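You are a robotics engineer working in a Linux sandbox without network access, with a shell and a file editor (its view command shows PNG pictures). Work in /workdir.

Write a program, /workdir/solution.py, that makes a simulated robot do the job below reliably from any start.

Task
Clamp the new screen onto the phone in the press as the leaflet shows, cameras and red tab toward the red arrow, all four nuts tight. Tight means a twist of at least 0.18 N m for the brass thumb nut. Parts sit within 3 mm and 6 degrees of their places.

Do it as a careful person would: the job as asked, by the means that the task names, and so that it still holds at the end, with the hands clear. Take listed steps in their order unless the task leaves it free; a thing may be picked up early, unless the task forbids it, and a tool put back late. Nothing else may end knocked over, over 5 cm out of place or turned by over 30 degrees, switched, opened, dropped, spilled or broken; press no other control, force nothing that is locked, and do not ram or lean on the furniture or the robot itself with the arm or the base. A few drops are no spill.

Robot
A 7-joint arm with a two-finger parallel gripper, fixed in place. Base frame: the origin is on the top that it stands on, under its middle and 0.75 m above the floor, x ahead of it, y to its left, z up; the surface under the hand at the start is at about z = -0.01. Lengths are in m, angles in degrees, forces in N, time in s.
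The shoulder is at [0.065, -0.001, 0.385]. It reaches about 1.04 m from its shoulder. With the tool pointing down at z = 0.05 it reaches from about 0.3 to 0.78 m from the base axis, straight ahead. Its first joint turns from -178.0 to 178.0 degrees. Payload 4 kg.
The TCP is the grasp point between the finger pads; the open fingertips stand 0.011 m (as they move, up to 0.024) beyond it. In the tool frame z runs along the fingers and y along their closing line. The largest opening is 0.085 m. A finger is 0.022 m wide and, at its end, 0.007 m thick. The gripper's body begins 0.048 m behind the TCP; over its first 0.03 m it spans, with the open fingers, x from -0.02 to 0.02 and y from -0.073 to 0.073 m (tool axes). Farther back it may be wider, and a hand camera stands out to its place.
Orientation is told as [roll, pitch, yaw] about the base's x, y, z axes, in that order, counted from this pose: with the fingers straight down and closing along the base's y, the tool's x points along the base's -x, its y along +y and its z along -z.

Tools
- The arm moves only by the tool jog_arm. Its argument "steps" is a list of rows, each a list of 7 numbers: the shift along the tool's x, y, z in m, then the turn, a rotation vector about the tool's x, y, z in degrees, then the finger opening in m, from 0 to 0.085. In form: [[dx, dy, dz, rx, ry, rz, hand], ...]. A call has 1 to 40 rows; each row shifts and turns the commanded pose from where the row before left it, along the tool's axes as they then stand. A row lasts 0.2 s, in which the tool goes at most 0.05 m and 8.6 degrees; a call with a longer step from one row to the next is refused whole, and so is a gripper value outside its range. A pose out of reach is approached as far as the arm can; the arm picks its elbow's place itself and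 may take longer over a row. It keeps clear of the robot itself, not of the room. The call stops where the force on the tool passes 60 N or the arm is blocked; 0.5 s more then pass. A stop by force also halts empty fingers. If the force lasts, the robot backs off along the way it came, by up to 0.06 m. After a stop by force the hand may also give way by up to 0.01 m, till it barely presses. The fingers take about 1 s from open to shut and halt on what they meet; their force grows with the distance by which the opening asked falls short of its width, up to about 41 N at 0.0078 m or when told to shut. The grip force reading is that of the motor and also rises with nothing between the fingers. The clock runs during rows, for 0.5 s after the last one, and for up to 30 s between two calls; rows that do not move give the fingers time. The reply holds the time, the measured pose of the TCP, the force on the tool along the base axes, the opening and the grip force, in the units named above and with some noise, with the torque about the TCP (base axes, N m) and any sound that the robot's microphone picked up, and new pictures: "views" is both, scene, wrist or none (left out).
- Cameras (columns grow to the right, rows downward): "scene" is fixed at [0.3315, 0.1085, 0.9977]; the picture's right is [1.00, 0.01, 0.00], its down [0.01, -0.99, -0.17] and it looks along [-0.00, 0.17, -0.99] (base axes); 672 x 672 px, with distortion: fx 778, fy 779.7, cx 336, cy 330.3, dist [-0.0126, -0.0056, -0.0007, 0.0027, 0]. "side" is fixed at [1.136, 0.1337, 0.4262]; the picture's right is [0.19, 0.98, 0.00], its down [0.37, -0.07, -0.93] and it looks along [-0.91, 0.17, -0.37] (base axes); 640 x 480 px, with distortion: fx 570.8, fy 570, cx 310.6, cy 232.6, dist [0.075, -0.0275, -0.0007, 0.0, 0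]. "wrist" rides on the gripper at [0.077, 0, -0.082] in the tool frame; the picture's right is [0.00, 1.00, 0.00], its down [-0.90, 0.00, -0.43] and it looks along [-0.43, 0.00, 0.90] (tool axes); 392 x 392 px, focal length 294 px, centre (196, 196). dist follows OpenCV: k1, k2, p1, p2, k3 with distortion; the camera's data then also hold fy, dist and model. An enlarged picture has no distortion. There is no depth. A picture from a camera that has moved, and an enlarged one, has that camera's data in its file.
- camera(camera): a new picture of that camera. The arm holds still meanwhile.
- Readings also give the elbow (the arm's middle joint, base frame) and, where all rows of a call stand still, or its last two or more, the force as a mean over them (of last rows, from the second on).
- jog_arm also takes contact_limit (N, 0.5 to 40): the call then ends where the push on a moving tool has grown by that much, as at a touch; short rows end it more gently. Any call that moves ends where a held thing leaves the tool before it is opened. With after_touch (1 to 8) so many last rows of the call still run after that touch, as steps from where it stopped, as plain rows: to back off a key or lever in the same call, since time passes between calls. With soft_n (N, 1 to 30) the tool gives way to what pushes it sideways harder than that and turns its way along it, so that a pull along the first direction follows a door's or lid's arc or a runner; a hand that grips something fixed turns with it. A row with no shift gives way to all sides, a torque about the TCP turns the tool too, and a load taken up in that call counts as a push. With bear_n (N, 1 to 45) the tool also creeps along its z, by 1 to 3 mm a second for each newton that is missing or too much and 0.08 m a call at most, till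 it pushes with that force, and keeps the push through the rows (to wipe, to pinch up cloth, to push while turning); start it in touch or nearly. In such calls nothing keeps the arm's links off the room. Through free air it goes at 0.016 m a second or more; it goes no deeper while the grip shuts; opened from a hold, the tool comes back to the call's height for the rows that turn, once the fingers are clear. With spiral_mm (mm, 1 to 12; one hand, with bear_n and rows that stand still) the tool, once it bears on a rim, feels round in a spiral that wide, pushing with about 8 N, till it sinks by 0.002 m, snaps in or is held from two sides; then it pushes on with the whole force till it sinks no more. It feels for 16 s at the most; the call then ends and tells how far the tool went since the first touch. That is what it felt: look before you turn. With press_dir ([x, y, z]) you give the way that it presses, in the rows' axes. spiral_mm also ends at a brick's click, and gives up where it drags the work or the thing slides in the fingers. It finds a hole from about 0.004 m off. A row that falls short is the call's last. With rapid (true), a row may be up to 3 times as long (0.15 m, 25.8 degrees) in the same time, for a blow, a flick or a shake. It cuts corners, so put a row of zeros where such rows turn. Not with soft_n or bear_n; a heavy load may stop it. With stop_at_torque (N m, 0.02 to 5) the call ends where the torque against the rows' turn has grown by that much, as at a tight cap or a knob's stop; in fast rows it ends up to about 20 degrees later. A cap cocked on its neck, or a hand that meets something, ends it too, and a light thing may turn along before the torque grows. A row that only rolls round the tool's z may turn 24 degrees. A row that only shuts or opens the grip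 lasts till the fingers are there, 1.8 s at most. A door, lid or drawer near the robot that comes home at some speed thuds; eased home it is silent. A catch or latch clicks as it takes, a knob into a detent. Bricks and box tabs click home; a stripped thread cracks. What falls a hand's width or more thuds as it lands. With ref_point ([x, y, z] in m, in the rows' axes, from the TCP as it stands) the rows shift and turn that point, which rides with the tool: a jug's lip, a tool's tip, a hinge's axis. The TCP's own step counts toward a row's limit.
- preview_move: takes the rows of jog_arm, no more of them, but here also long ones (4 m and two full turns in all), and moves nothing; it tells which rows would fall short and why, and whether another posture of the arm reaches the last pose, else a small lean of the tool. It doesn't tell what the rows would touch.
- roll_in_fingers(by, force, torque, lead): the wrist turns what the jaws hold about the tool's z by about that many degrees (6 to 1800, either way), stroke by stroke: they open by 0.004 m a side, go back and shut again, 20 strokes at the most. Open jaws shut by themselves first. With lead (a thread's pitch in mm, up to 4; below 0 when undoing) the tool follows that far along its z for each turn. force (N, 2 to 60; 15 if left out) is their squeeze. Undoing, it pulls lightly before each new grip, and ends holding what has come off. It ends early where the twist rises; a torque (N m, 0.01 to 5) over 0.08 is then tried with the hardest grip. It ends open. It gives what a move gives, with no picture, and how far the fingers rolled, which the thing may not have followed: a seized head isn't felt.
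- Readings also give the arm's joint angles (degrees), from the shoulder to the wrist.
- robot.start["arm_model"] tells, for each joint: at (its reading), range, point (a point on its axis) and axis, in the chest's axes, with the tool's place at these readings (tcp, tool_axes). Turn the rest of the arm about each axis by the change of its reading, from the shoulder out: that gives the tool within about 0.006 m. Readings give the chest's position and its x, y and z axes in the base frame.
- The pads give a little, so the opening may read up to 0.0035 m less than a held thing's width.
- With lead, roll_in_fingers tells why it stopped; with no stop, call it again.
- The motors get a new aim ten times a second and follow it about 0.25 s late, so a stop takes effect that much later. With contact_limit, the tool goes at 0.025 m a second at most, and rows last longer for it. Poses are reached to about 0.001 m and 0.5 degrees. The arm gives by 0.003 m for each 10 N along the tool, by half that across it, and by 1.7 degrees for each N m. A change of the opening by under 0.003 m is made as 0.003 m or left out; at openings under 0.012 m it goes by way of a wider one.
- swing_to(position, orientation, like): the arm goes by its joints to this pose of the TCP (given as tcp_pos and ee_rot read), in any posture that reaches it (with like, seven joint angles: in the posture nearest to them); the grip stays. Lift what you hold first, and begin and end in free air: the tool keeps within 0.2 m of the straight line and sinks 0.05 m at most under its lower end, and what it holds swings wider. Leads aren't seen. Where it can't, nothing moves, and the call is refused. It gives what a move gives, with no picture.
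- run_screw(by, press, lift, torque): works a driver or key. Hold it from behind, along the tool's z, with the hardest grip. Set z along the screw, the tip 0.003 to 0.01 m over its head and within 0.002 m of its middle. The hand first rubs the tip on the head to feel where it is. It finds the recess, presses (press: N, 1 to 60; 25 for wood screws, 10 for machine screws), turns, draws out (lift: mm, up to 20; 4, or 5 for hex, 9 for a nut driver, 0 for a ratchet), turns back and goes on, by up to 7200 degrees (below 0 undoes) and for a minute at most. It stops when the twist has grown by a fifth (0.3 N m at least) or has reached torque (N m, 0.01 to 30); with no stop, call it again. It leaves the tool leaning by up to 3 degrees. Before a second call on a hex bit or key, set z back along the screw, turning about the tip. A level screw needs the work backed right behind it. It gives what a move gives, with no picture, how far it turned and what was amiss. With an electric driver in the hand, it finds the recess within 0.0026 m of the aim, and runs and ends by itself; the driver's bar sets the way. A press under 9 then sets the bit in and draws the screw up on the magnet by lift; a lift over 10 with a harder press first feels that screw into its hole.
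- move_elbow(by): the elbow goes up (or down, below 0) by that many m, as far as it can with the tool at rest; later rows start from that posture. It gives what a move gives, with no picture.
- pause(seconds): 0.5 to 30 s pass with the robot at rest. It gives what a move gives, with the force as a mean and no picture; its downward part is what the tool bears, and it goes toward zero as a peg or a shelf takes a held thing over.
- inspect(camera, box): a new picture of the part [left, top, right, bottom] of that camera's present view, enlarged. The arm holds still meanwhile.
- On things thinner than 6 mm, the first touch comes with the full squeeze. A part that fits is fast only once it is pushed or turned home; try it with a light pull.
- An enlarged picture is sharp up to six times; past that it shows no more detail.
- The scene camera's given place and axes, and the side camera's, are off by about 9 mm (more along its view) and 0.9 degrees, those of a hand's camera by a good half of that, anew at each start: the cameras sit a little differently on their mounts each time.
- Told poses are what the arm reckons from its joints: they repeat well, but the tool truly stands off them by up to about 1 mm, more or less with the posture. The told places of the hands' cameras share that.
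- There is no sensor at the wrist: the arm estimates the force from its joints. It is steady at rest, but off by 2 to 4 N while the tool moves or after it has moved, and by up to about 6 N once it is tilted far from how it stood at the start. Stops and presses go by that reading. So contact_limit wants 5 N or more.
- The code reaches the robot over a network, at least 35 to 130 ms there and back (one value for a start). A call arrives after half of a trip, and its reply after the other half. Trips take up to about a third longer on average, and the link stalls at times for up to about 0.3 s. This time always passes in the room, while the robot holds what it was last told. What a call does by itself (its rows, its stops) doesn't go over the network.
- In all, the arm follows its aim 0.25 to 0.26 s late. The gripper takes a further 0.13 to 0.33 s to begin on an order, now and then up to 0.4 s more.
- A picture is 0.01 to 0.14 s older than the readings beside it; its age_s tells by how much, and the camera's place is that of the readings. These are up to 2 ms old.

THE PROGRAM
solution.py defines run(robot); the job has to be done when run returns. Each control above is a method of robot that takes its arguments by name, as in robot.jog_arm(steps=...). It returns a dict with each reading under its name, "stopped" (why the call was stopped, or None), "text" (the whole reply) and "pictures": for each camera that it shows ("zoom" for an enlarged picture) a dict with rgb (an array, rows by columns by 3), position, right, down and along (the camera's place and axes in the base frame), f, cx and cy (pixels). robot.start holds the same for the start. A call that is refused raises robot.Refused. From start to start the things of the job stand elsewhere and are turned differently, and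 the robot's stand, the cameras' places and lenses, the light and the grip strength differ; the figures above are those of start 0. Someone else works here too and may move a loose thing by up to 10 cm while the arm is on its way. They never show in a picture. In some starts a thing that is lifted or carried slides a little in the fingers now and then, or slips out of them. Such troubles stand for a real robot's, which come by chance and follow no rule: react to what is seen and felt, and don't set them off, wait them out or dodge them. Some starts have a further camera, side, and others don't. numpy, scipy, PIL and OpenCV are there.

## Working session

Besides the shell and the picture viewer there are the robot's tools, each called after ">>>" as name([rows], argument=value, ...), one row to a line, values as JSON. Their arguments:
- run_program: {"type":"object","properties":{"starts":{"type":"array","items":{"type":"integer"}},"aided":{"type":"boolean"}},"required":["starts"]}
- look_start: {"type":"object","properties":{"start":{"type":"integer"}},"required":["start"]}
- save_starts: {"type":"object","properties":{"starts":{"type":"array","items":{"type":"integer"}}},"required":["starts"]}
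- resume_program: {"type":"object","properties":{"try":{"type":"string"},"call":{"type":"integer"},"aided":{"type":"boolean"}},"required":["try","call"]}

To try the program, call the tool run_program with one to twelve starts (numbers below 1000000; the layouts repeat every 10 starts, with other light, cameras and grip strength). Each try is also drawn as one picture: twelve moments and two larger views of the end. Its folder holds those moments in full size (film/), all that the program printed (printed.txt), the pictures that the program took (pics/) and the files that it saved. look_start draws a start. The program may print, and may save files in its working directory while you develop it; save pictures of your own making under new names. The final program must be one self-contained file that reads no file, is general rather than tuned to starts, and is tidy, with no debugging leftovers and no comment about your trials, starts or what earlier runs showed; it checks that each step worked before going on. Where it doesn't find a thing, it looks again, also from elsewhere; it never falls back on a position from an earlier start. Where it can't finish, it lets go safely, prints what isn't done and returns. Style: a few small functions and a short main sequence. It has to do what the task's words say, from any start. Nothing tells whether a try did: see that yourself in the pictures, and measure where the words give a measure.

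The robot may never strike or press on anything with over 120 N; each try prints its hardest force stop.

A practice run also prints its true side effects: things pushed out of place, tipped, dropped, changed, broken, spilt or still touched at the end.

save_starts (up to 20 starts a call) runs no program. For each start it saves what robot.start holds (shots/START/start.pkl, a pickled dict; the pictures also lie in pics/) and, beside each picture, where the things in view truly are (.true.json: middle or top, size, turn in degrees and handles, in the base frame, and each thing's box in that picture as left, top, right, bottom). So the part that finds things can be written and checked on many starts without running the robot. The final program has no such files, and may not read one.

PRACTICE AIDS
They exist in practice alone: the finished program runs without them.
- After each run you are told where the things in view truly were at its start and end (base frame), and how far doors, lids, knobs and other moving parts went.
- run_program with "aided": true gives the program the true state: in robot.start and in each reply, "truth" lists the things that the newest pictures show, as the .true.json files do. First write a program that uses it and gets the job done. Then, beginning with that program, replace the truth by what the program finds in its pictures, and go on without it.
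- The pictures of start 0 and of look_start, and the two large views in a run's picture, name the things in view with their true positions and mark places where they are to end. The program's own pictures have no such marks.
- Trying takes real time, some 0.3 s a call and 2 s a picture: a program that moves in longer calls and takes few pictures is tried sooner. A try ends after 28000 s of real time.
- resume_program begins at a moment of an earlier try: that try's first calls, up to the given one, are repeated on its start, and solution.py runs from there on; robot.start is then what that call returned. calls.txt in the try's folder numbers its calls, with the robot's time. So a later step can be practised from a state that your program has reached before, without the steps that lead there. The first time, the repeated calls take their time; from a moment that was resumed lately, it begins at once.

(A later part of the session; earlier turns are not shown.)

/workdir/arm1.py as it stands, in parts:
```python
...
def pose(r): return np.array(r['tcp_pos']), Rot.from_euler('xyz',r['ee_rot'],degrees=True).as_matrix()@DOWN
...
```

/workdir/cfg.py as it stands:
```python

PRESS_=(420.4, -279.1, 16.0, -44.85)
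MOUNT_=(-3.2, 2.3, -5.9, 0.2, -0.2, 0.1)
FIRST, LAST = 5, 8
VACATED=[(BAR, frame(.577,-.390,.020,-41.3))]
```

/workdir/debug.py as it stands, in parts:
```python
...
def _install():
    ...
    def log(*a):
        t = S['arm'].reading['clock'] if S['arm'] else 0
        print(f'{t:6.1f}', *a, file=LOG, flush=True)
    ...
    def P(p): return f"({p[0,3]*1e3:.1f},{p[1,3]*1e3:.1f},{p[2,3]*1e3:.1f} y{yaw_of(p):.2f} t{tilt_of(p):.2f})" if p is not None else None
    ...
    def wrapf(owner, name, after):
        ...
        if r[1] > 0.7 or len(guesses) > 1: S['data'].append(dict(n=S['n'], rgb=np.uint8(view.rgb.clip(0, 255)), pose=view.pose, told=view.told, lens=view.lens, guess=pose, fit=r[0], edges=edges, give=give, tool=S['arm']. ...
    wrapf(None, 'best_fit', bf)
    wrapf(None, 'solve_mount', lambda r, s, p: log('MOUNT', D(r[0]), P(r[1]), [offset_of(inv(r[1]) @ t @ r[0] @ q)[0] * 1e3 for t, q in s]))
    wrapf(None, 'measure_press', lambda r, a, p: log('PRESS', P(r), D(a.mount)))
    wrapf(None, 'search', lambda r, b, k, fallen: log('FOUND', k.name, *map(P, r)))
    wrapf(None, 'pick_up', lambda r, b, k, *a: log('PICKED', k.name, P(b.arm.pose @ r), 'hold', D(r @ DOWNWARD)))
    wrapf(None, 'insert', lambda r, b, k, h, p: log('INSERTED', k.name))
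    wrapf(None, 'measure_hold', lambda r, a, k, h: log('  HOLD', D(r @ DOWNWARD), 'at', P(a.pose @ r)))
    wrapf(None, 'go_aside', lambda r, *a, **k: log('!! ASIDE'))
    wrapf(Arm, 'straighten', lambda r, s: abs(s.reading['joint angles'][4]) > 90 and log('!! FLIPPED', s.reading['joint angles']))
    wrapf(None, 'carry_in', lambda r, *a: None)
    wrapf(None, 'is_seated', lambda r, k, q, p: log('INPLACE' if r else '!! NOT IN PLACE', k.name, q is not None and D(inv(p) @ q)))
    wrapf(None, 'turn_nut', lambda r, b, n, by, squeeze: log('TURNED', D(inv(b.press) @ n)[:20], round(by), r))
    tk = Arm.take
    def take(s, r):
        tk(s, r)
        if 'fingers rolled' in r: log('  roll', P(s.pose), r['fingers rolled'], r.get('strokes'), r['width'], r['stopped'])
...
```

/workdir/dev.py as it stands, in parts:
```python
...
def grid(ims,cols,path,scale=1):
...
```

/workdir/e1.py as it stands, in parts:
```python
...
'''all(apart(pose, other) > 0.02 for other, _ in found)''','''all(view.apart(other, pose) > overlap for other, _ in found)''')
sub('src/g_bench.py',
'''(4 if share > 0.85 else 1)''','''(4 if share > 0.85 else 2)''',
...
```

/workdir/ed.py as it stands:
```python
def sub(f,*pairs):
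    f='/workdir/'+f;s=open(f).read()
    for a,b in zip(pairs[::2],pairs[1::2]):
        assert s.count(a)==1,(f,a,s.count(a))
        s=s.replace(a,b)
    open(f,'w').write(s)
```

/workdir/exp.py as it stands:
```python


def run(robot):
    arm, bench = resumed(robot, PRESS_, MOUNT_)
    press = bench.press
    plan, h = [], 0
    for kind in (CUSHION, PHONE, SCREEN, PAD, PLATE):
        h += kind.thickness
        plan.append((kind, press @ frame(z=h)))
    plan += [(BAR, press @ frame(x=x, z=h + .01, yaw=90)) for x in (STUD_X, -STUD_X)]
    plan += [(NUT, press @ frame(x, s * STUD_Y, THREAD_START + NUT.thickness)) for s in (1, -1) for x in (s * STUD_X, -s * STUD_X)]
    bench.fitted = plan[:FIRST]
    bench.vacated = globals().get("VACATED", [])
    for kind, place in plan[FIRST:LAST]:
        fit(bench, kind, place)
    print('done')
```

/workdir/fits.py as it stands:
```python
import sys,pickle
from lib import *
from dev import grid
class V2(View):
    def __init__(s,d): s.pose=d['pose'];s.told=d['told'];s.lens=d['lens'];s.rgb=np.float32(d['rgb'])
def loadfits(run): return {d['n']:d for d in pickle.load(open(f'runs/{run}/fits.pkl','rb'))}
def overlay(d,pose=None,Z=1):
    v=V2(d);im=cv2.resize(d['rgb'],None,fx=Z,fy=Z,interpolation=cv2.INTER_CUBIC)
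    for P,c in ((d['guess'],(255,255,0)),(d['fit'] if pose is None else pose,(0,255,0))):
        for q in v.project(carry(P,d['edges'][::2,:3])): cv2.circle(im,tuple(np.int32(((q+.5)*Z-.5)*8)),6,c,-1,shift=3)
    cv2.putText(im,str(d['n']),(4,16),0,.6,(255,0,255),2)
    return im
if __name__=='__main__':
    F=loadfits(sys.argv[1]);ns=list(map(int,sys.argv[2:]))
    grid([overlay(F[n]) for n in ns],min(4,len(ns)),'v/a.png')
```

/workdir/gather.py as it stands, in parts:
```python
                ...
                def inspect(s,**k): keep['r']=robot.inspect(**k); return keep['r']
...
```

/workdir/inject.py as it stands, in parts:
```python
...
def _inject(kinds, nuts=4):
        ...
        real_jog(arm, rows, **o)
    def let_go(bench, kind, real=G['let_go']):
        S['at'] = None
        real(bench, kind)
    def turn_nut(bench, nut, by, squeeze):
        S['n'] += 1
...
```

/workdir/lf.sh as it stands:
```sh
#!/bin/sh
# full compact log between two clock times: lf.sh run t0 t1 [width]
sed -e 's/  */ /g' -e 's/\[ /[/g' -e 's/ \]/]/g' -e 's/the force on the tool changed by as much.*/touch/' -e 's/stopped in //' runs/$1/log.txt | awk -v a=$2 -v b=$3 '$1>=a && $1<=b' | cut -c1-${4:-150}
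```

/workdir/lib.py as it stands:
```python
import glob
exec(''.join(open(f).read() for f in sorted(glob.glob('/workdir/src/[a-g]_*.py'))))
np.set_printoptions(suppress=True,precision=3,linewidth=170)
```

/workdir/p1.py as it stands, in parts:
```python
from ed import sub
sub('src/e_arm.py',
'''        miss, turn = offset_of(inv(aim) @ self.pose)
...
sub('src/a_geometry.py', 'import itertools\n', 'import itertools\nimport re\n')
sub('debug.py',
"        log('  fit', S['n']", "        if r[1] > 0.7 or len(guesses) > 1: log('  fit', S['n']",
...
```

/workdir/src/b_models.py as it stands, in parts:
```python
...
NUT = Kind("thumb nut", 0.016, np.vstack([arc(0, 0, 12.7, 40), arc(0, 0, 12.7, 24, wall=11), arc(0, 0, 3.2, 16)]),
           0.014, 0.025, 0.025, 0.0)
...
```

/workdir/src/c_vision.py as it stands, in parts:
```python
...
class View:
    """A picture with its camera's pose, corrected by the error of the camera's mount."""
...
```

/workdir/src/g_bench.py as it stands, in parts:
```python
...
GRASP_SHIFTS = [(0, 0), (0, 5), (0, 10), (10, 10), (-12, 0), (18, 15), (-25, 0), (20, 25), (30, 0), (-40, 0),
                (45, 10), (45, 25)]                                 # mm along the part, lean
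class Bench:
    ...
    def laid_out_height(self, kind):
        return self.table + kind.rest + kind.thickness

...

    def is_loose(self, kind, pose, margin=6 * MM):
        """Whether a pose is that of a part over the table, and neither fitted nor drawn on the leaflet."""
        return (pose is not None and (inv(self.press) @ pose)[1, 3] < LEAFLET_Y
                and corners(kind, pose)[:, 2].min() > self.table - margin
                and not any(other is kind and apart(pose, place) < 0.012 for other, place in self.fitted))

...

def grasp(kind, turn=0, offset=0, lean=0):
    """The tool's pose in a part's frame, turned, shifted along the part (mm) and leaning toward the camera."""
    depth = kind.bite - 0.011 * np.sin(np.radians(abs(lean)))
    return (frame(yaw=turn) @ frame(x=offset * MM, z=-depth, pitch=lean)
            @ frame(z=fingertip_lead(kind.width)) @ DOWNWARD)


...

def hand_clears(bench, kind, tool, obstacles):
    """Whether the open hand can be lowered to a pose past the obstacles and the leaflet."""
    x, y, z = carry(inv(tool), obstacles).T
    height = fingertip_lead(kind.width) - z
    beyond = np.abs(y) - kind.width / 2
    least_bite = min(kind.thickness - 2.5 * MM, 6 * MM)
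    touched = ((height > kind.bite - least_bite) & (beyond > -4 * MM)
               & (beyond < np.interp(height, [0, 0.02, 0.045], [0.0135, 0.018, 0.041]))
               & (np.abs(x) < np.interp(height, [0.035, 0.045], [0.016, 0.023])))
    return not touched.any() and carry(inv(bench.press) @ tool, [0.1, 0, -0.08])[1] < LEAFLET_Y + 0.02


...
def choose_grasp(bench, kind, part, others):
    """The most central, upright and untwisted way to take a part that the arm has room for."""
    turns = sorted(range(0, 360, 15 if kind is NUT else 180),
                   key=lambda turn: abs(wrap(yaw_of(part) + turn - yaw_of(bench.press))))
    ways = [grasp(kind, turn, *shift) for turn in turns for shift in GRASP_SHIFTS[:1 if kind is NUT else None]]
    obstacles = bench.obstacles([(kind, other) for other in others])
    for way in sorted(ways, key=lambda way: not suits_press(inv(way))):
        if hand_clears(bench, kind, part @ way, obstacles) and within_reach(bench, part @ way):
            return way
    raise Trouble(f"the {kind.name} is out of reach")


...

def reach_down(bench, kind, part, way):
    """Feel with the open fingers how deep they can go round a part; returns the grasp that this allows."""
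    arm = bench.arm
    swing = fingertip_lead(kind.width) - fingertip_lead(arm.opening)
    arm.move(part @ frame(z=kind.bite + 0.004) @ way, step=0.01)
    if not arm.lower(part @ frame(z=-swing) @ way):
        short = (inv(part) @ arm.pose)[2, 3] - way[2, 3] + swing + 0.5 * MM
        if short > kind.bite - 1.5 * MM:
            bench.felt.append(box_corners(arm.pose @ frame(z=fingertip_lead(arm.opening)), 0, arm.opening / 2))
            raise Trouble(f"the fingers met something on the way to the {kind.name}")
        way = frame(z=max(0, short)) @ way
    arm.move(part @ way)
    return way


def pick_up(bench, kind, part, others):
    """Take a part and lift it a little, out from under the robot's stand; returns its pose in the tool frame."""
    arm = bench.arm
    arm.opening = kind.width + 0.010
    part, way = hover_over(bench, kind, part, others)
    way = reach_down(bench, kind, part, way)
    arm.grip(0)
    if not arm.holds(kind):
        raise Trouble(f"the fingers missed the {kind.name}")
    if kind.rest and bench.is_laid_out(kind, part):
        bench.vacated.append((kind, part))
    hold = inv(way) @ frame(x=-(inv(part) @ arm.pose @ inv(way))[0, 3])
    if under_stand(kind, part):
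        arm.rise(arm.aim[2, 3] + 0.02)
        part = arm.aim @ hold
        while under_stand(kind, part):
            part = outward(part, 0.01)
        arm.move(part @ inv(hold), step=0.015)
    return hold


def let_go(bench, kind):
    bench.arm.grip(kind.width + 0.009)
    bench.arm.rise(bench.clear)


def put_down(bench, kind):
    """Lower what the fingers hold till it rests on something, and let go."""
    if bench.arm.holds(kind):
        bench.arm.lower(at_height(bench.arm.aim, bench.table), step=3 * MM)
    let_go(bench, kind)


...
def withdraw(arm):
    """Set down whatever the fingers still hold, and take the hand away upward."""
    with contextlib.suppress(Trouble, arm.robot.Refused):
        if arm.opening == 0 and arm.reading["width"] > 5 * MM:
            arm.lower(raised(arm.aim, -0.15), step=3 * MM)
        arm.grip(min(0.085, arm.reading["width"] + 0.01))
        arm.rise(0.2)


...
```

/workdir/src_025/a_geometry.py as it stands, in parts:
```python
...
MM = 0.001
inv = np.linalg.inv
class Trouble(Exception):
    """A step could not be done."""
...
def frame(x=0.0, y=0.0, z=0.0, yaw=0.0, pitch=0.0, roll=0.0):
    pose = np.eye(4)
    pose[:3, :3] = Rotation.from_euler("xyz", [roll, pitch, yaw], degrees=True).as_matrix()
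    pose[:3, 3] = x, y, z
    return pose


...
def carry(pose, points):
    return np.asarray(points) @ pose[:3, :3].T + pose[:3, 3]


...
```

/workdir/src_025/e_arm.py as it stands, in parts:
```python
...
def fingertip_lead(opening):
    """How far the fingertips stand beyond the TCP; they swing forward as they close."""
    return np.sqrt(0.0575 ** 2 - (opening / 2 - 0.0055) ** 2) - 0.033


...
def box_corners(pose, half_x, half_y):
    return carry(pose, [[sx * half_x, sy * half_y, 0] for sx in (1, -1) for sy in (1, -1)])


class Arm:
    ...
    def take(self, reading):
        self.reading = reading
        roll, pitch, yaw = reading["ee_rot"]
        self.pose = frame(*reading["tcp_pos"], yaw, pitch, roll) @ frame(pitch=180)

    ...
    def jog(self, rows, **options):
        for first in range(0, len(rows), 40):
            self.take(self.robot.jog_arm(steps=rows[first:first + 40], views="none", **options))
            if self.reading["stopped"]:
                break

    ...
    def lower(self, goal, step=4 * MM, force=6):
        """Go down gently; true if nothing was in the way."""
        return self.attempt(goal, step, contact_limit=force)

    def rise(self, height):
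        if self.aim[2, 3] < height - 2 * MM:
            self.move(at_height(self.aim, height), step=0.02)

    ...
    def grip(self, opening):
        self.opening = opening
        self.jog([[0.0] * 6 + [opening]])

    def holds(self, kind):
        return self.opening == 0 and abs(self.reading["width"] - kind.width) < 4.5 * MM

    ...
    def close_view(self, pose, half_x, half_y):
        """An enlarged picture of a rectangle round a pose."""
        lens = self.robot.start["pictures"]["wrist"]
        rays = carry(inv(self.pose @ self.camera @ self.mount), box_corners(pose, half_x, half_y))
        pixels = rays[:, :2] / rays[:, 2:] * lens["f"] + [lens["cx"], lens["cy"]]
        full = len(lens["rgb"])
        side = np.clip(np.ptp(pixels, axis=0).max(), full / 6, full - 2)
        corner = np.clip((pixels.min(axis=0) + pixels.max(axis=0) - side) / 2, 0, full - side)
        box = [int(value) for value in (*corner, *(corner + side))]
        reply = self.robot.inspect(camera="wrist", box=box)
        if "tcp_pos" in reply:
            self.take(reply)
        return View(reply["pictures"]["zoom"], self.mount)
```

View /workdir/runs/031_start49/film/04_141s.png

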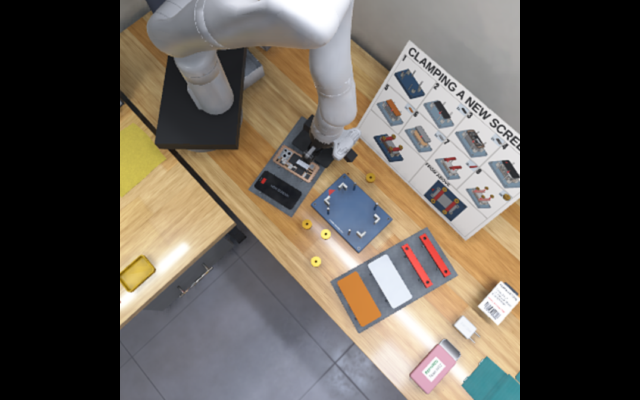

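View /workdir/start0/pics/000_scene.png

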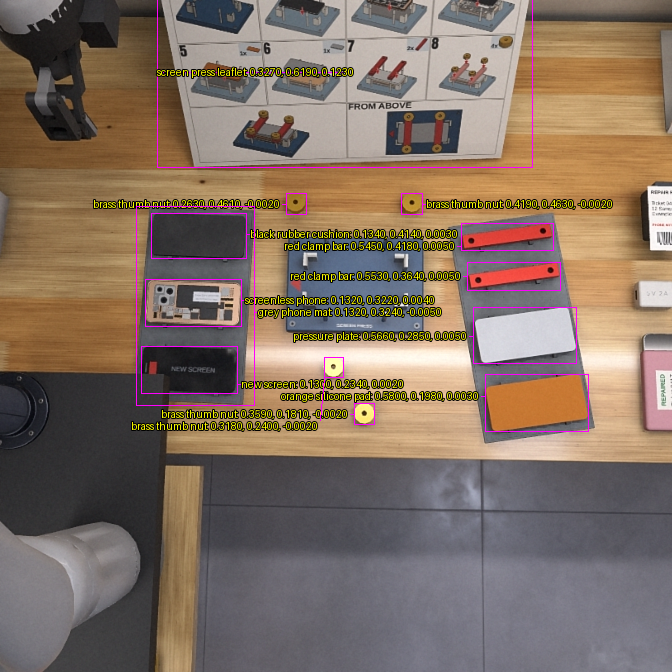

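```bash
cd /workdir && ./lf.sh 031_start43 258 326 170 | grep -v -E "fit .*share 0.[0-7]" | head -50; echo; ./lf.sh 031_start41 236 400 200 | grep -v -E "fit .*share 0.[0-7]" | head -40
```

```text
 258.4 mv (513.4,-370.8,70.3 y-45.04 t0.00) True [0.2 0.1 0.1] [-0.1 0. -0.] [-31 59 15 75 -18 47 6] [1.5 1.7 -1.6] 0.0559 
 260.1 !! DROP orange pad [0.8 -0.2 33.9]
 260.1 mv (421.5,-278.8,70.3 y-45.04 t0.00) False [-0.1 0.2 -0.4] [-0.1 0. -0.] [-29 49 12 105 -19 27 10] [0.3 0. 0.7] 0.0648 DROPPED BY HARNESS
 260.1 !! carry_in DROPPED BY HARNESS
 261.4 grip 0.067 0.068 0.1
 262.6 mv (421.5,-278.8,129.8 y-45.03 t0.03) True [0.1 0.2 0.3] [-0.1 0.1 -0.1] [-27 42 15 104 -17 35 8] [0.2 0.3 -0.5] 0.068 
 263.6 mv (420.9,-278.2,129.8 y-44.99 t0.00) True [0.3 0.2 -0.1] [-0.1 0. -0.1] [-27 42 15 104 -17 35 8] [0.6 -0.3 -0.4] 0.068 
 263.6 !! NOT IN PLACE orange pad False
 268.8 mv (444.0,-301.7,305.8 y-45.04 t0.00) True [0.7 -0. -0.1] [-0.1 0.1 -0.] [-25 29 20 87 -10 65 2] [0.2 -0.6 -1.2] 0.068 
 268.8 fit 103 (443.5,-299.5,44.6 y-45.60 t4.99) d [-0.6 0.8 -0.3] [0.1 -5. -0.5] share 0.93
 268.8 fit 127 (442.7,-299.3,43.6 y-45.61 t5.37) d [-0.7 -0.5 -0.9] [0.3 -0.4 -0.] share 0.96
 268.8 FOUND orange pad (442.7,-299.3,43.6 y-45.61 t5.37)
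 298.2 mv (431.6,-288.4,129.8 y-45.61 t5.37) True [0.2 -0.2 0.3] [-0.1 -0.3 -0.1] [-28 41 13 107 -18 28 8] [0.3 0.6 -0.8] 0.068 
 299.5 mv (431.6,-288.4,81.8 y-45.61 t5.37) True [0.1 0.5 0.1] [-0.1 -0.3 -0.1] [-30 46 10 107 -20 21 10] [1. -0.6 -0.7] 0.068 
 299.5 fit 129 (442.3,-298.8,43.3 y-45.69 t6.29) d [-0.7 0.2 -0.2] [-0.3 -0.9 -0.1] share 0.98
 300.8 mv (432.2,-288.4,65.4 y-45.69 t6.29) True [0.3 0.1 0.2] [0.1 0.1 0.3] [-31 48 9 109 -20 17 10] [1.6 -0.1 0.4] 0.068 
 302.4 mv L (433.6,-289.8,46.9 y-45.69 t6.29) True [0.2 -0. 0.6] [0.1 0.1 0.3] [-32 51 7 108 -21 15 11] [0.1 1.5 -0.3] 0.068 
 303.3 mv (433.4,-289.7,49.5 y-45.69 t6.29) True [0.5 0.2 0.8] [0.1 0.1 0.2] [-32 51 8 108 -21 15 11] [-0.1 2.3 -0.1] 0.068 
 305.3 grip 0 0.058 22.8
 305.3 PICKED orange pad (441.7,-299.5,42.8 y-45.60 t6.40) hold [11.7 -0. 7.5] [0. 0. 0.]
 306.5 mv (433.5,-289.8,100.3 y-45.75 t6.32) True [-0.6 -0.3 -0.3] [0. 0.1 -0.2] [-29 44 11 108 -19 22 9] [0.3 1.3 -1.5] 0.058 
 307.5 mv (412.6,-269.9,100.3 y-45.04 t0.00) True [-0.2 0. -0.3] [0. -0.1 0.1] [-28 44 13 107 -19 30 10] [0.3 1. 0.9] 0.058 
 307.5 fit 130 (421.5,-277.8,93.9 y-45.24 t0.57) d [0.3 0.7 0.8] [0. 0.5 -0.1] share 0.97
 307.5 HOLD [12. -0.7 6.7] [0. -0.5 0.1] at (421.5,-277.8,93.9 y-45.24 t0.57)
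 310.6 mv (411.9,-270.1,58.4 y-44.90 t0.47) True [-0.4 -0.2 0.3] [0. 0.1 0.2] [-30 49 11 108 -21 23 11] [1.6 2.4 -1.] 0.058 
 312.1 mv L (411.9,-270.1,41.9 y-44.90 t0.47) False [0.8 -0.6 -13.8] [0. 0.1 0.1] [-30 50 10 108 -21 23 11] [1.7 1.2 0.1] 0.058 row 5: touch
 312.1 fit 131 (421.4,-278.2,48.5 y-45.14 t1.80) d [-0.4 -0.3 -0.7] [0. 1.9 -0.] share 0.96
 312.1 HOLD [11.7 -0.4 7.4] [0. -2.4 0.1] at (421.4,-278.2,48.5 y-45.14 t1.80)
 313.1 mv (412.2,-270.2,65.0 y-44.93 t0.51) True [-0.4 0. 0.7] [-0.1 0.1 0.1] [-29 48 11 108 -20 24 11] [2.6 0.6 -0.9] 0.058 
 313.1 fit 132 (420.5,-277.9,57.6 y-45.08 t1.84) d [-0. 0. 0.5] [-0. 0. 0.1] share 0.94
 313.1 HOLD [11.7 -0.4 6.9] [0. -2.4 0.1] at (420.5,-277.9,57.6 y-45.08 t1.84)
 313.1 !! insert the orange pad has shifted in the fingers
 313.1 fit 133 (420.7,-278.1,57.8 y-45.20 t1.83) d [0.3 0.4 0.9] [0. 2.4 -0.2] share 0.99
 313.1 HOLD [12. -0.4 6.6] [0. -2.4 0.2] at (420.7,-278.1,57.8 y-45.20 t1.83)
 316.7 mv (412.1,-270.1,129.8 y-44.95 t0.54) True [0.4 -0.5 -0.4] [0.1 0.2 0.] [-27 40 15 107 -18 33 8] [2. 0.4 -0.3] 0.058 
 322.4 mv (481.1,-500.8,129.8 y132.52 t2.43) True [-0.9 0.9 -0.] [-0.1 0.1 -0.5] [-32 72 56 50 -53 80 -154] [0.9 -0.4 -0.3] 0.058 
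 324.1 mv (481.1,-500.8,35.8 y132.52 t2.43) True [-0. 0.5 1.2] [-0.1 0.2 0.] [-32 79 54 50 -56 72 -153] [-0.2 -1.1 -0.9] 0.058 
 324.1 !! ASIDE
 324.1 !! carry_in the orange pad has shifted in the fingers
 325.7 mv L (481.2,-500.7,-0.2 y132.52 t2.48) False [1.3 0.3 -28.8] [0. 0.1 0.] [-32 80 54 50 -56 72 -153] [0.1 0.8 0.3] 0.058 row 5: touch

 236.8 mv (511.6,-372.1,70.0 y-45.15 t0.00) True [-0. 0.5 -0.4] [-0. -0.2 -0.1] [-33 59 12 75 -14 46 4] [2.1 -0.4 -1.2] 0.0562 
 238.4 !! DROP orange pad [-0.4 -0.8 33.8]
 238.4 mv (419.9,-279.9,70.0 y-45.15 t0.00) False [-0.3 0.8 -0.3] [-0. -0.1 -0.2] [-31 49 9 105 -16 27 7] [2.2 -1.4 -1.2] 0.0655 DROPPED BY HARNESS
 238.4 !! carry_in DROPPED BY HARNESS
 239.1 grip 0.067 0.0655 0.0
 240.3 mv (419.6,-280.0,129.5 y-45.11 t0.03) True [-0.4 -0.2 0.3] [-0. -0.1 -0.1] [-29 42 13 104 -15 35 7] [1.9 -2.5 -0.3] 0.0655 
 241.3 mv (419.9,-279.9,129.5 y-45.07 t0.00) True [-0.4 0.1 0.8] [-0. -0.2 -0.1] [-29 42 13 104 -15 35 7] [1.8 -2.6 -0.2] 0.0655 
 241.3 !! NOT IN PLACE orange pad False
 245.9 mv (442.1,-302.3,305.5 y-45.15 t0.00) True [-0.2 0.2 -0.7] [0.1 0.1 -0.1] [-26 29 18 87 -9 64 1] [0. -1.1 -1.7] 0.0655 
 245.9 fit 49 (445.2,-305.9,44.5 y-44.54 t5.99) d [2.3 -0.5 13.] [-0.9 -5.9 0.6] share 0.94
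 245.9 fit 92 (444.7,-305.9,44.4 y-44.55 t5.85) d [-0.3 -0.3 -0.1] [1. 0.1 -0.] share 0.99
 245.9 FOUND orange pad (444.7,-305.9,44.4 y-44.55 t5.85)
 278.3 mv (458.0,-319.0,129.5 y-44.55 t9.15) True [0. 0.2 -0.1] [-0.1 0.3 -0.2] [-31 51 14 82 -13 57 5] [1. -1. -1.4] 0.0686 
 279.5 mv (458.0,-319.0,88.2 y-44.55 t9.15) True [-0.3 0.2 0.7] [-0. 0.1 0.1] [-31 55 13 82 -14 52 5] [1.6 -1.1 0.] 0.0686 
 279.5 fit 94 (445.8,-307.2,45.1 y-44.60 t6.03) d [1.7 -0.2 0.5] [-0.2 -0.2 -0.] share 0.96
 280.7 mv (460.2,-321.3,73.0 y-44.64 t8.97) True [-0.1 0.9 0.1] [0. -0.1 -0.] [-32 57 13 81 -15 51 6] [1.7 -1. -0.7] 0.0686 
 282.3 mv L (461.5,-322.7,54.6 y-44.64 t8.97) True [0.6 -0.7 -0.2] [0.1 -0.1 -0.] [-32 59 12 80 -15 50 6] [2.3 -0.7 -0.2] 0.0686 
 283.1 mv (461.4,-322.5,57.1 y-44.64 t8.97) True [0.3 -0.8 1.3] [0. -0. 0.1] [-32 59 13 81 -15 50 6] [4.4 0.1 -2.4] 0.0686 
 284.4 grip 0 0.0686 25.1
 284.4 !! pick_up the fingers missed the orange pad
 284.4 !! carry_in the fingers missed the orange pad
 285.2 grip 0.067 0.0686 25.3
 287.0 mv (461.6,-322.4,129.5 y-44.65 t8.98) False [11.3 -0.9 71.8] [-0.3 -0.6 0.3] [-31 59 13 80 -15 51 5] [1.8 0.6 -1.7] 0.0686 row 4: the arm was blocked (hand on something outside); the commanded 
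 288.3 grip 0.07859999999999999 0.0784 0.1
 290.4 mv (461.7,-322.2,200.0 y-44.76 t9.17) True [0.9 -1.3 -1.8] [-0.2 -0.3 0.2] [-30 46 15 77 -11 67 2] [-0.5 -2. -1.4] 0.0788 
 290.4 END
```

```bash
cd /workdir && cp -r src src_031 && python3 - <<'E'
from ed import sub
sub('src/g_bench.py',
'''    def is_loose(self, kind''',
'''    def bite(self, kind, pose):
        """How deep to take a part: one that lies on other things by no more than its own sides."""
        if pose[2, 3] < self.laid_out_height(kind) + 3 * MM:
            return kind.bite
        return min(kind.bite, max(kind.thickness, 6 * MM) - 0.5 * MM)

    def is_loose(self, kind''',
'''def grasp(kind, turn=0, offset=0, lean=0):''','''def grasp(kind, turn=0, offset=0, lean=0, bite=None):''',
'''    depth = kind.bite - 0.011''','''    depth = (bite or kind.bite) - 0.011''',
'''def hand_clears(bench, kind, tool, obstacles):
    """Whether the open hand can be lowered to a pose past the obstacles and the leaflet."""
    x, y, z = carry(inv(tool), obstacles).T
''','''def hand_clears(bench, kind, part, way, obstacles):
    """Whether the open hand can be lowered round a part past the obstacles and the leaflet."""
    tool = part @ way
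    x, y, z = carry(inv(tool), obstacles).T
''',
'''(height > kind.bite - least_bite)''','''(height > bench.bite(kind, part) - least_bite)''',
'''    ways = [grasp(kind, turn, *shift) for turn in turns for shift in GRASP_SHIFTS[:1 if kind is NUT else None]]
''','''    ways = [grasp(kind, turn, *shift, bench.bite(kind, part))
            for turn in turns for shift in GRASP_SHIFTS[:1 if kind is NUT else None]]
''',
'''hand_clears(bench, kind, part @ way, obstacles)''','''hand_clears(bench, kind, part, way, obstacles)''',
'''        if short > kind.bite - 1.5 * MM:
            bench.felt.append(box_corners(arm.pose @ frame(z=fingertip_lead(arm.opening)), 0, arm.opening / 2))
''','''        if short > bench.bite(kind, part) - 1.5 * MM:
            bench.felt.append(arm.fingertips())
            make_room(arm)
''',
'''def reach_down(''','''def make_room(arm):
    """Spread the fingers while they bear lightly on what they met, which wipes a loose neighbour aside."""
    openings = np.arange(arm.opening, min(0.085, arm.opening + 0.02), 3.2 * MM)
    arm.jog([[0.0] * 6 + [opening] for opening in np.repeat(openings, 4).tolist()], bear_n=8)
    arm.aim, arm.opening = arm.pose, arm.reading["width"]


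def reach_down(''',
'''    if not arm.holds(kind):
        raise Trouble(f"the fingers missed''','''    if not arm.holds(kind):
        raise Trouble(f"the fingers missed''',
'''    bench.arm.grip(kind.width + 0.009)
''','''    bench.arm.grip(min(0.085, max(kind.width, bench.arm.reading["width"]) + 0.009))
''')
sub('src/e_arm.py','''    def holds(self, kind):''','''    def fingertips(self):
        return box_corners(self.pose @ frame(z=fingertip_lead(self.opening)), 0, self.opening / 2)

    def holds(self, kind):''')
E
grep -n "" runs/031_start49/calls.txt | awk -F'[ :]+' '1' | sed -n 1,3p; awk '{print}' runs/031_start49/calls.txt | grep -E " (58|59|60|61)\.[0-9]" | cut -c1-120; grep -E " (19[6-9]|200)\.[0-9]" runs/031_start46/calls.txt | cut -c1-120
```

```text
1:1 4.5 s jog_arm
2:2 5.5 s jog_arm
3:3 7.3 s jog_arm
38 58.3 s jog_arm
39 59.0 s jog_arm
40 60.6 s jog_arm
41 60.7 s preview_move
136 196.3 s jog_arm
137 197.6 s jog_arm
138 198.8 s jog_arm
139 198.9 s preview_move
140 200.9 s jog_arm
```

```bash
cd /workdir && python3 - <<'E'
from ed import sub
sub('src/g_bench.py',
'''def let_go(bench, kind):
    bench.arm.grip(min(0.085, max(kind.width, bench.arm.reading["width"]) + 0.009))
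''','''def let_go(bench):
    bench.arm.release()
''',
'''table), step=3 * MM)
    let_go(bench, kind)''','''table), step=3 * MM)
    let_go(bench)''',
'''        raise
    let_go(bench, kind)''','''        raise
    let_go(bench)''',
'''        arm.grip(min(0.085, arm.reading["width"] + 0.01))
''','''        arm.release()
''')
sub('src/e_arm.py','''    def fingertips(self):''','''    def release(self):
        if self.opening == 0:
            self.grip(min(0.085, self.reading["width"] + 0.01))

    def fingertips(self):''',
'''        reply = self.robot.inspect(camera="wrist", box=box)
        if "tcp_pos" in reply:
            self.take(reply)
        return View(reply["pictures"]["zoom"], self.mount)''','''        reply = self.robot.inspect(camera="wrist", box=box)
        if "tcp_pos" in reply:
            self.take(reply)
        return View(reply["pictures"]["zoom"], self.mount)''')
sub('inject.py',"def let_go(bench, kind, real=G['let_go']):","def let_go(bench, real=G['let_go']):","real(bench, kind)\n    def turn","real(bench)\n    def turn")
sub('debug.py',"    wrapf(None, 'go_aside'","    wrapf(None, 'make_room', lambda r, a: log('!! ROOM', P(a.pose), a.reading['width'], a.reading['wrist_force'], a.reading['stopped']))\n    wrapf(None, 'go_aside'")
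E
./cfg.sh 031_start49; echo 'FIRST, LAST = 0, 1' >> cfg.py; ./build.sh resume.py cfg.py exp.py debug.py
```

```text
1164 solution.py
```

>>> resume_program(try="031_start49", call=40)

```text
start 49: the program crashed; ended at 77 s after 14 calls; force stops 0; side effects: pr phone is still touched; picture: runs/032_start49/film.png
truly, at the start (base frame, m): black rubber cushion middle [0.319, -0.068, 0.013], turned -32.0 degrees; screenless phone middle [0.27, -0.146, 0.014], turned -32.0 degrees; new screen middle [0.224, -0.221, 0.012], turned -32.0 degrees; orange silicone pad middle [0.439, -0.5, 0.013], turned -60.0 degrees; pressure plate middle [0.515, -0.457, 0.015], turned -60.0 degrees; red clamp bar middle [0.584, -0.417, 0.015], turned -60.0 degrees; red clamp bar middle [0.631, -0.39, 0.015], turned -60.0 degrees; brass thumb nut middle [0.473, -0.184, 0.008], turned 97.0 degrees; brass thumb nut middle [0.305, -0.314, 0.008], turned 154.0 degrees; brass thumb nut middle [0.354, -0.34, 0.008], turned 27.0 degrees; brass thumb nut middle [0.33, -0.411, 0.008], turned -62.0 degrees; yellow scrap dish middle [-0.125, -0.45, 0.018], turned 45.0 degrees
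truly, at the end (base frame, m): black rubber cushion middle [0.321, -0.098, 0.013], turned -37.0 degrees; screenless phone middle [0.271, -0.145, 0.013], turned -32.0 degrees; new screen middle [0.224, -0.221, 0.012], turned -32.0 degrees; orange silicone pad middle [0.439, -0.5, 0.013], turned -60.0 degrees; pressure plate middle [0.515, -0.457, 0.015], turned -60.0 degrees; red clamp bar middle [0.584, -0.417, 0.015], turned -60.0 degrees; red clamp bar middle [0.631, -0.39, 0.015], turned -60.0 degrees; brass thumb nut middle [0.473, -0.184, 0.008], turned 97.0 degrees; brass thumb nut middle [0.305, -0.314, 0.008], turned 154.0 degrees; brass thumb nut middle [0.354, -0.34, 0.008], turned 27.0 degrees; brass thumb nut middle [0.33, -0.411, 0.008], turned -62.0 degrees; grey phone mat middle [0.271, -0.144, 0.005], turned -32.0 degrees; screen press leaflet middle [0.642, -0.131, 0.133], turned -47.0 degrees; screen box middle [0.103, 0.145, 0.025], turned -49.0 degrees; grey press parts mat middle [0.529, -0.449, 0.005], turned -60.0 degrees; sleeve box middle [0.159, 0.286, 0.025], turned -39.0 degrees
(most recent call last):
  File "solution.py", line 969, in fit
    carry_in(bench, kind, place, *parts)
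    ~~~~~~~~^^^^^^^^^^^^^^^^^^^^^^^^^^^^
  File "solution.py", line 1123, in g
    try: r = f(*a, **k)
             ~^^^^^^^^^
  File "solution.py", line 934, in carry_in
    hold = pick_up(bench, kind, part, others)
  File "solution.py", line 1123, in g
    try: r = f(*a, **k)
             ~^^^^^^^^^
  File "solution.py", line 834, in pick_up
    way = reach_down(bench, kind, part, way)
  File "solution.py", line 823, in reach_down
    raise Trouble(f"the fingers met something on the way to the {kind.name}")
<run_path>.Trouble: the fingers met something on the way to the black cushion

During handling of the above exception, another exception occurred:

Traceback (most recent call last):
  File "solution.py", line 1160, in run
    try: real(robot)
         ~~~~^^^^^^^
  File "solution.py", line 1104, in run
    fit(bench, kind, place)
    ~~~^^^^^^^^^^^^^^^^^^^^
  File "solution.py", line 975, in fit
    put_down(bench, kind)
    ~~~~~~~~^^^^^^^^^^^^^
  File "solution.py", line 859, in put_down
    let_go(bench)
    ~~~~~~^^^^^^^
  File "solution.py", line 852, in let_go
    bench.arm.rise(bench.clear)
    ~~~~~~~~~~~~~~^^^^^^^^^^^^^
  File "solution.py", line 502, in rise
    self.move(at_height(self.aim, height), step=0.02)
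    ~~~~~~~~~^^^^^^^^^^^^^^^^^^^^^^^^^^^^^^^^^^^^^^^^
  File "solution.py", line 490, in move
    if self.attempt(goal, step, rest):
       ~~~~~~~~~~~~^^^^^^^^^^^^^^^^^^
  File "solution.py", line 1123, in g
    try: r = f(*a, **k)
             ~^^^^^^^^^
  File "solution.py", line 477, in attempt
    self.jog(self.rows([goal], step) + [[0.0] * 6 + [self.opening]] * rest, **options)
    ~~~~~~~~^^^^^^^^^^^^^^^^^^^^^^^^^^^^^^^^^^^^^^^^^^^^^^^^^^^^^^^^^^^^^^^^^^^^^^^^^^
  File "solution.py", line 468, in jog
    self.take(self.robot.jog_arm(steps=rows[first:first + 40], views="none", **options))
              ~~~~~~~~~~~~~~~~~~^^^^^^^^^^^^^^^^^^^^^^^^^^^^^^^^^^^^^^^^^^^^^^^^^^^^^^^
Refused: 0.0855 is not a number from 0 to 0.085
```

```bash
cd /workdir && ./lf.sh 032_start49 60 100 190 | tail -12; cat runs/032_start49/calls.txt | tail -8
```

```text
 62.7 fit 1 (320.7,-96.9,15.6 y-36.82 t0.00) d [1.2 -0.6 0.8] [0. -0. -0.9] share 0.95
 62.7 fit 2 (320.2,-97.1,16.1 y-36.91 t0.00) d [-0.3 -0.4 0.5] [0. -0. -0.1] share 0.99
 62.7 FOUND black cushion (320.2,-97.1,16.1 y-36.91 t0.00)
 67.0 mv (320.2,-97.1,129.8 y-36.91 t0.00) True [0.2 0. -0.2] [0. -0. 0.4] [-37 33 -22 137 46 16 -63] [-0.8 -0.2 -1.7] 0.0684 
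 68.3 mv (320.2,-97.1,55.5 y-36.91 t0.00) True [0.3 -0.5 0.3] [0.1 -0.1 -0.] [-15 45 7 138 53 -6 -70] [0.4 -0.2 -2.] 0.0684 
 68.3 fit 3 (320.6,-98.0,15.6 y-36.95 t0.00) d [0.9 -0.5 -0.4] [0. 0. -0.] share 0.96
 69.5 mv (320.6,-98.0,39.1 y-36.95 t0.00) True [0.1 0.6 0.2] [0.1 -0. -0.] [-11 49 13 138 54 -12 -70] [0.7 0.4 0.4] 0.0684 
 70.8 mv L (320.6,-98.0,20.6 y-36.95 t0.00) False [-0.1 0.6 -12.6] [-0.2 0. -0.1] [-10 50 14 138 53 -13 -69] [0.5 -1.7 1.5] 0.0688 row 4: touch
 76.8 !! ROOM (320.1,-99.2,23.7 y-37.30 t0.50) 0.0855 [0.0, -3.8, 7.1] None
 76.8 !! pick_up the fingers met something on the way to the black cushion
 76.8 !! carry_in the fingers met something on the way to the black cushion
 76.8 END
46 63.9 s preview_move
47 64.8 s move_elbow
48 67.0 s jog_arm
49 68.3 s jog_arm
50 68.4 s inspect
51 69.5 s jog_arm
52 70.8 s jog_arm
53 76.8 s jog_arm
```

View /workdir/runs/032_start49/film.png

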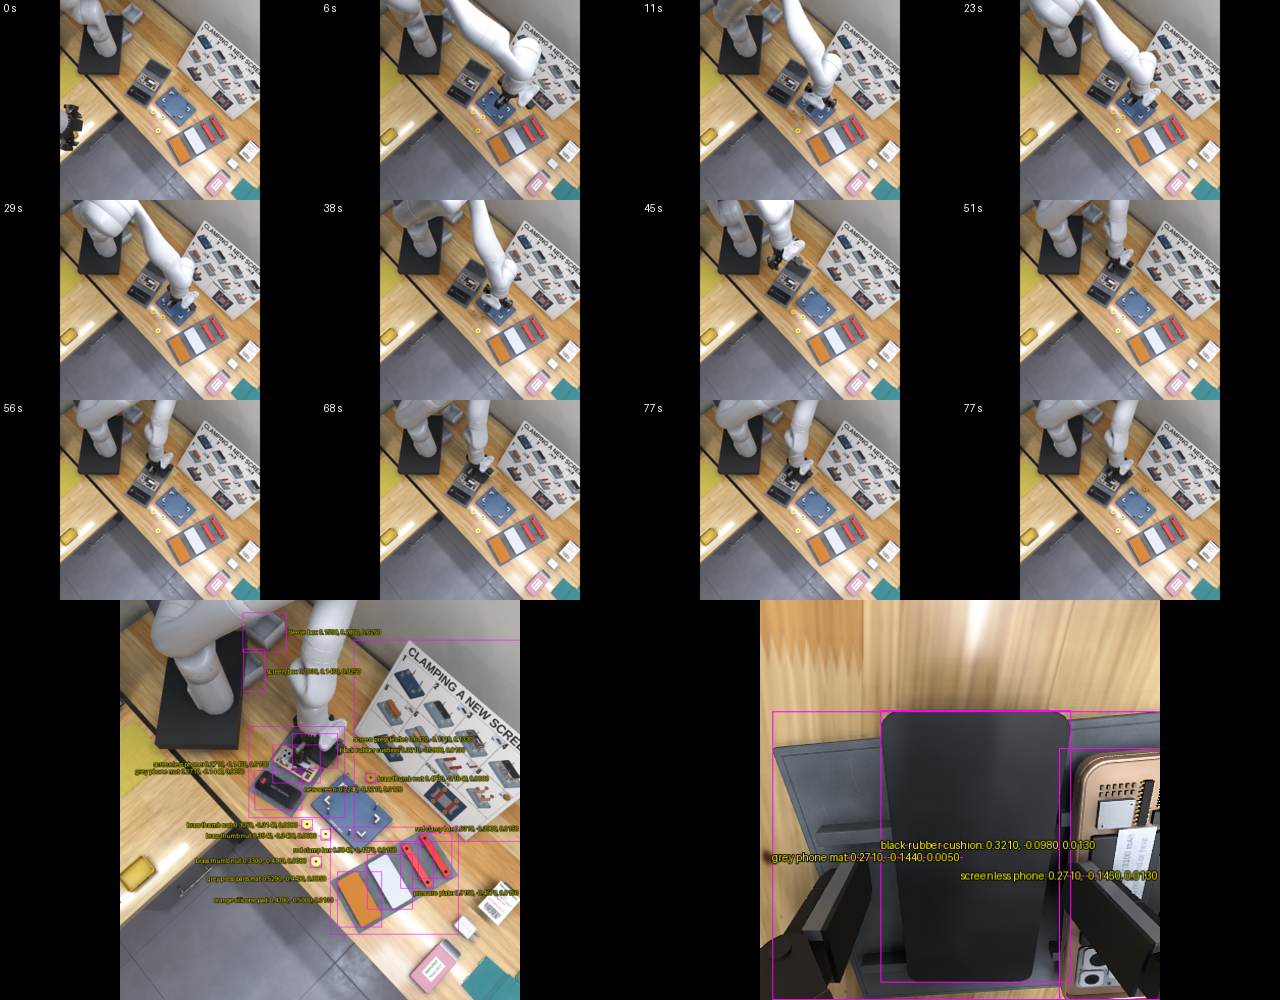

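```bash
cd /workdir && python3 - <<'E'
from fits import *
import glob
from dev import load
fs=sorted(glob.glob('runs/031_start49/pics/*'))
print(len(fs),[f.split('/')[-1] for f in fs if f.endswith('png')][:50])
F=loadfits('031_start49')
grid([F[15]['rgb'],F[16]['rgb']],2,'v/a.png')
F=loadfits('031_start46')
ns=[n for n in F if F[n]['lens'][0,0]>300 and np.hypot(*(F[n]['guess'][:2,3]-(.546,.256)))<.022]
print(ns)
G=loadfits('031_start49')
grid([G[15]['rgb'],G[16]['rgb'],F[ns[0]]['rgb']],3,'v/a.png')
E
```

```text
158 ['000_scene.png', '000_side.png', '000_wrist.png', '005_wrist.png', '008_zoom.png', '010_zoom.png', '013_zoom.png', '015_zoom.png', '023_wrist.png', '026_zoom.png', '028_zoom.png', '033_wrist.png', '034_zoom.png', '040_zoom.png', '053_wrist.png', '054_zoom.png', '060_zoom.png', '069_wrist.png', '070_zoom.png', '076_zoom.png', '084_wrist.png', '085_zoom.png', '091_zoom.png', '099_wrist.png', '100_zoom.png', '107_zoom.png', '118_wrist.png', '119_zoom.png', '124_wrist.png', '125_zoom.png', '129_wrist.png', '130_zoom.png', '135_zoom.png', '140_wrist.png', '141_zoom.png', '146_wrist.png', '147_zoom.png', '152_wrist.png', '153_zoom.png', '158_zoom.png', '163_wrist.png', '164_zoom.png', '169_wrist.png', '170_zoom.png', '175_wrist.png', '176_zoom.png', '182_zoom.png', '187_wrist.png', '188_zoom.png', '192_wrist.png']
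[61, 62, 63, 65, 66, 67, 68, 69, 72, 73, 77, 78, 79, 80, 81, 84, 85, 87, 94, 95, 97, 100, 101, 103]
```

View /workdir/v/a.png

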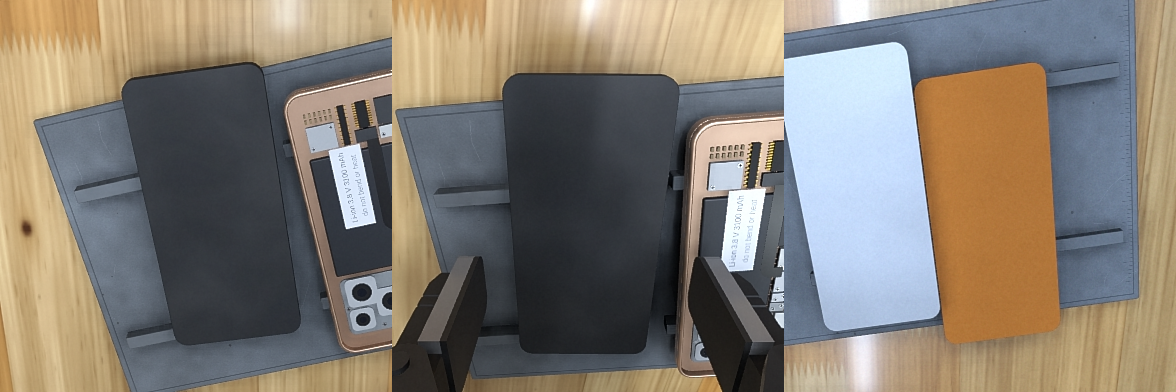

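```bash
cd /workdir && python3 - <<'E'
from ed import sub
sub('src/g_bench.py',
'''def make_room(arm):
    """Spread the fingers while they bear lightly on what they met, which wipes a loose neighbour aside."""
    openings = np.arange(arm.opening, min(0.085, arm.opening + 0.02), 3.2 * MM)
    arm.jog([[0.0] * 6 + [opening] for opening in np.repeat(openings, 4).tolist()], bear_n=8)
    arm.aim, arm.opening = arm.pose, arm.reading["width"]
''','''def make_room(bench, kind, part, way):
    """Run the open fingers gently in from a part's end, which pushes back a neighbour that lies too close."""
    shallow = frame(z=bench.bite(kind, part) - 6 * MM) @ way
    outside = frame(x=np.sign(way[0, 3]) * 0.038) @ shallow
    for tool in (frame(z=0.025) @ outside, outside, shallow):
        if not bench.arm.lower(part @ tool):
            break
    bench.arm.rise(bench.arm.aim[2, 3] + 0.02)
''',
'''            bench.felt.append(arm.fingertips())
            make_room(arm)
''','''            tips = arm.pose @ frame(z=fingertip_lead(arm.opening))
            bench.felt += [box_corners(tips, along, arm.opening / 2) for along in (0, 0.022)]
''',
'''    way = reach_down(bench, kind, part, way)
''','''    if bench.felt and abs(way[0, 3]) > 0.035:
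        make_room(bench, kind, part, way)
    way = reach_down(bench, kind, part, way)
''')
sub('src/e_arm.py','''    def fingertips(self):
        return box_corners(self.pose @ frame(z=fingertip_lead(self.opening)), 0, self.opening / 2)

''','')
sub('debug.py',"lambda r, a: log('!! ROOM', P(a.pose), a.reading['width'], a.reading['wrist_force'], a.reading['stopped']))","lambda r, b, *a: log('!! ROOM'))")
E
./build.sh resume.py cfg.py exp.py debug.py
```

```text
1166 solution.py
```

>>> resume_program(try="031_start49", call=40)

```text
start 49: the program crashed; ended at 515 s after 163 calls; force stops 0; side effects: none; picture: runs/033_start49/film.png
truly, at the start (base frame, m): black rubber cushion middle [0.319, -0.068, 0.013], turned -32.0 degrees; screenless phone middle [0.27, -0.146, 0.014], turned -32.0 degrees; new screen middle [0.224, -0.221, 0.012], turned -32.0 degrees; orange silicone pad middle [0.439, -0.5, 0.013], turned -60.0 degrees; pressure plate middle [0.515, -0.457, 0.015], turned -60.0 degrees; red clamp bar middle [0.584, -0.417, 0.015], turned -60.0 degrees; red clamp bar middle [0.631, -0.39, 0.015], turned -60.0 degrees; brass thumb nut middle [0.473, -0.184, 0.008], turned 97.0 degrees; brass thumb nut middle [0.305, -0.314, 0.008], turned 154.0 degrees; brass thumb nut middle [0.354, -0.34, 0.008], turned 27.0 degrees; brass thumb nut middle [0.33, -0.411, 0.008], turned -62.0 degrees; yellow scrap dish middle [-0.125, -0.45, 0.018], turned 45.0 degrees
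truly, at the end (base frame, m): black rubber cushion middle [0.321, -0.098, 0.013], turned -37.0 degrees; screenless phone middle [0.27, -0.146, 0.014], turned -32.0 degrees; new screen middle [0.224, -0.221, 0.012], turned -32.0 degrees; orange silicone pad middle [0.439, -0.5, 0.013], turned -60.0 degrees; pressure plate middle [0.515, -0.457, 0.015], turned -60.0 degrees; red clamp bar middle [0.584, -0.417, 0.015], turned -60.0 degrees; red clamp bar middle [0.631, -0.39, 0.015], turned -60.0 degrees; brass thumb nut middle [0.473, -0.184, 0.008], turned 97.0 degrees; brass thumb nut middle [0.305, -0.314, 0.008], turned 154.0 degrees; brass thumb nut middle [0.354, -0.34, 0.008], turned 27.0 degrees; brass thumb nut middle [0.33, -0.411, 0.008], turned -62.0 degrees; grey phone mat middle [0.271, -0.144, 0.005], turned -32.0 degrees; screen press leaflet middle [0.642, -0.131, 0.133], turned -47.0 degrees; screen box middle [0.103, 0.145, 0.025], turned -49.0 degrees; grey press parts mat middle [0.529, -0.449, 0.005], turned -60.0 degrees; sleeve box middle [0.159, 0.286, 0.025], turned -39.0 degrees
Traceback (most recent call last):
  File "solution.py", line 1162, in run
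    try: real(robot)
         ~~~~^^^^^^^
  File "solution.py", line 1106, in run
    fit(bench, kind, place)
    ~~~^^^^^^^^^^^^^^^^^^^^
  File "solution.py", line 984, in fit
    raise Trouble(reason)
<run_path>.Trouble: the fingers met something on the way to the black cushion
```

```bash
cd /workdir && ./lf.sh 033_start49 60 260 170 | grep -v -E "fit .*share|mv \(.*True|!! pick_up|NOT IN" | head -50
```

```text
 62.7 FOUND black cushion (320.2,-97.1,16.1 y-36.91 t0.00)
 70.7 mv L (320.7,-97.7,20.6 y-36.94 t0.00) False [0.8 0.7 -12.3] [-0.2 0.2 0.2] [-9 50 14 138 52 -13 -69] [-0.2 0.2 1.7] 0.0688 row 4: touch
 70.7 !! carry_in the fingers met something on the way to the black cushion
 74.5 FOUND black cushion (320.5,-96.8,16.2 y-36.91 t0.00)
 112.2 mv L (341.2,-113.3,23.1 y-36.98 t25.00) False [-5.2 -0.5 -12.1] [0. 0.1 0.] [-42 59 -23 108 22 42 -31] [0.8 -0.5 0.6] 0.0684 row 4: touch
 112.2 !! carry_in the fingers met something on the way to the black cushion
 115.8 FOUND black cushion (320.8,-97.1,16.2 y-36.93 t0.00)
 156.0 mv L (258.1,-50.8,53.8 y-36.92 t0.00) False [27.9 -1.6 -0.6] [0. -0.5 0.2] [-63 97 -85 145 97 93 -119] [-0.3 -2.2 -3.] 0.0684 
 156.7 !! ROOM
 159.7 mv L (288.5,-73.6,20.2 y-36.92 t0.00) False [0.6 -0.4 -7.4] [-0.2 0.1 -0.4] [-64 100 -80 143 103 93 -115] [-0.1 -0.1 -0.3] 0.0684 row 5: touch
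 162.4 grip 0 0.058 37.5
 162.4 PICKED black cushion (320.1,-98.1,15.1 y-37.00 t0.22) hold [40.3 -0. 15.4] [0. 0. 0.]
 162.4 HOLD [40.1 -0.4 15.3] [-0. -0.3 -0.3] at (320.2,-97.7,15.2 y-36.69 t0.29)
 171.5 !! ASIDE
 171.5 !! carry_in the black cushion could not be taken by its middle
 173.5 mv L (288.3,-73.5,-0.2 y-37.19 t0.31) False [0.2 0.4 -30.8] [0.1 -0.1 -0.2] [-45 62 -37 144 119 37 -136] [0.2 -1. -0.5] 0.058 row 7: touch
 174.7 grip 0.068 0.068 0.0
 180.2 FOUND black cushion (320.4,-96.3,16.1 y-36.63 t0.00)
 217.2 mv L (320.8,-97.6,20.5 y-36.67 t0.00) False [0.6 0.3 -12.9] [-0.2 0.2 0.3] [-6 51 19 138 60 -16 -78] [-1.7 -2.3 3.1] 0.068 row 4: touch
 217.2 !! carry_in the fingers met something on the way to the black cushion
 222.2 FOUND black cushion (320.4,-96.6,16.1 y-36.62 t0.00)
```

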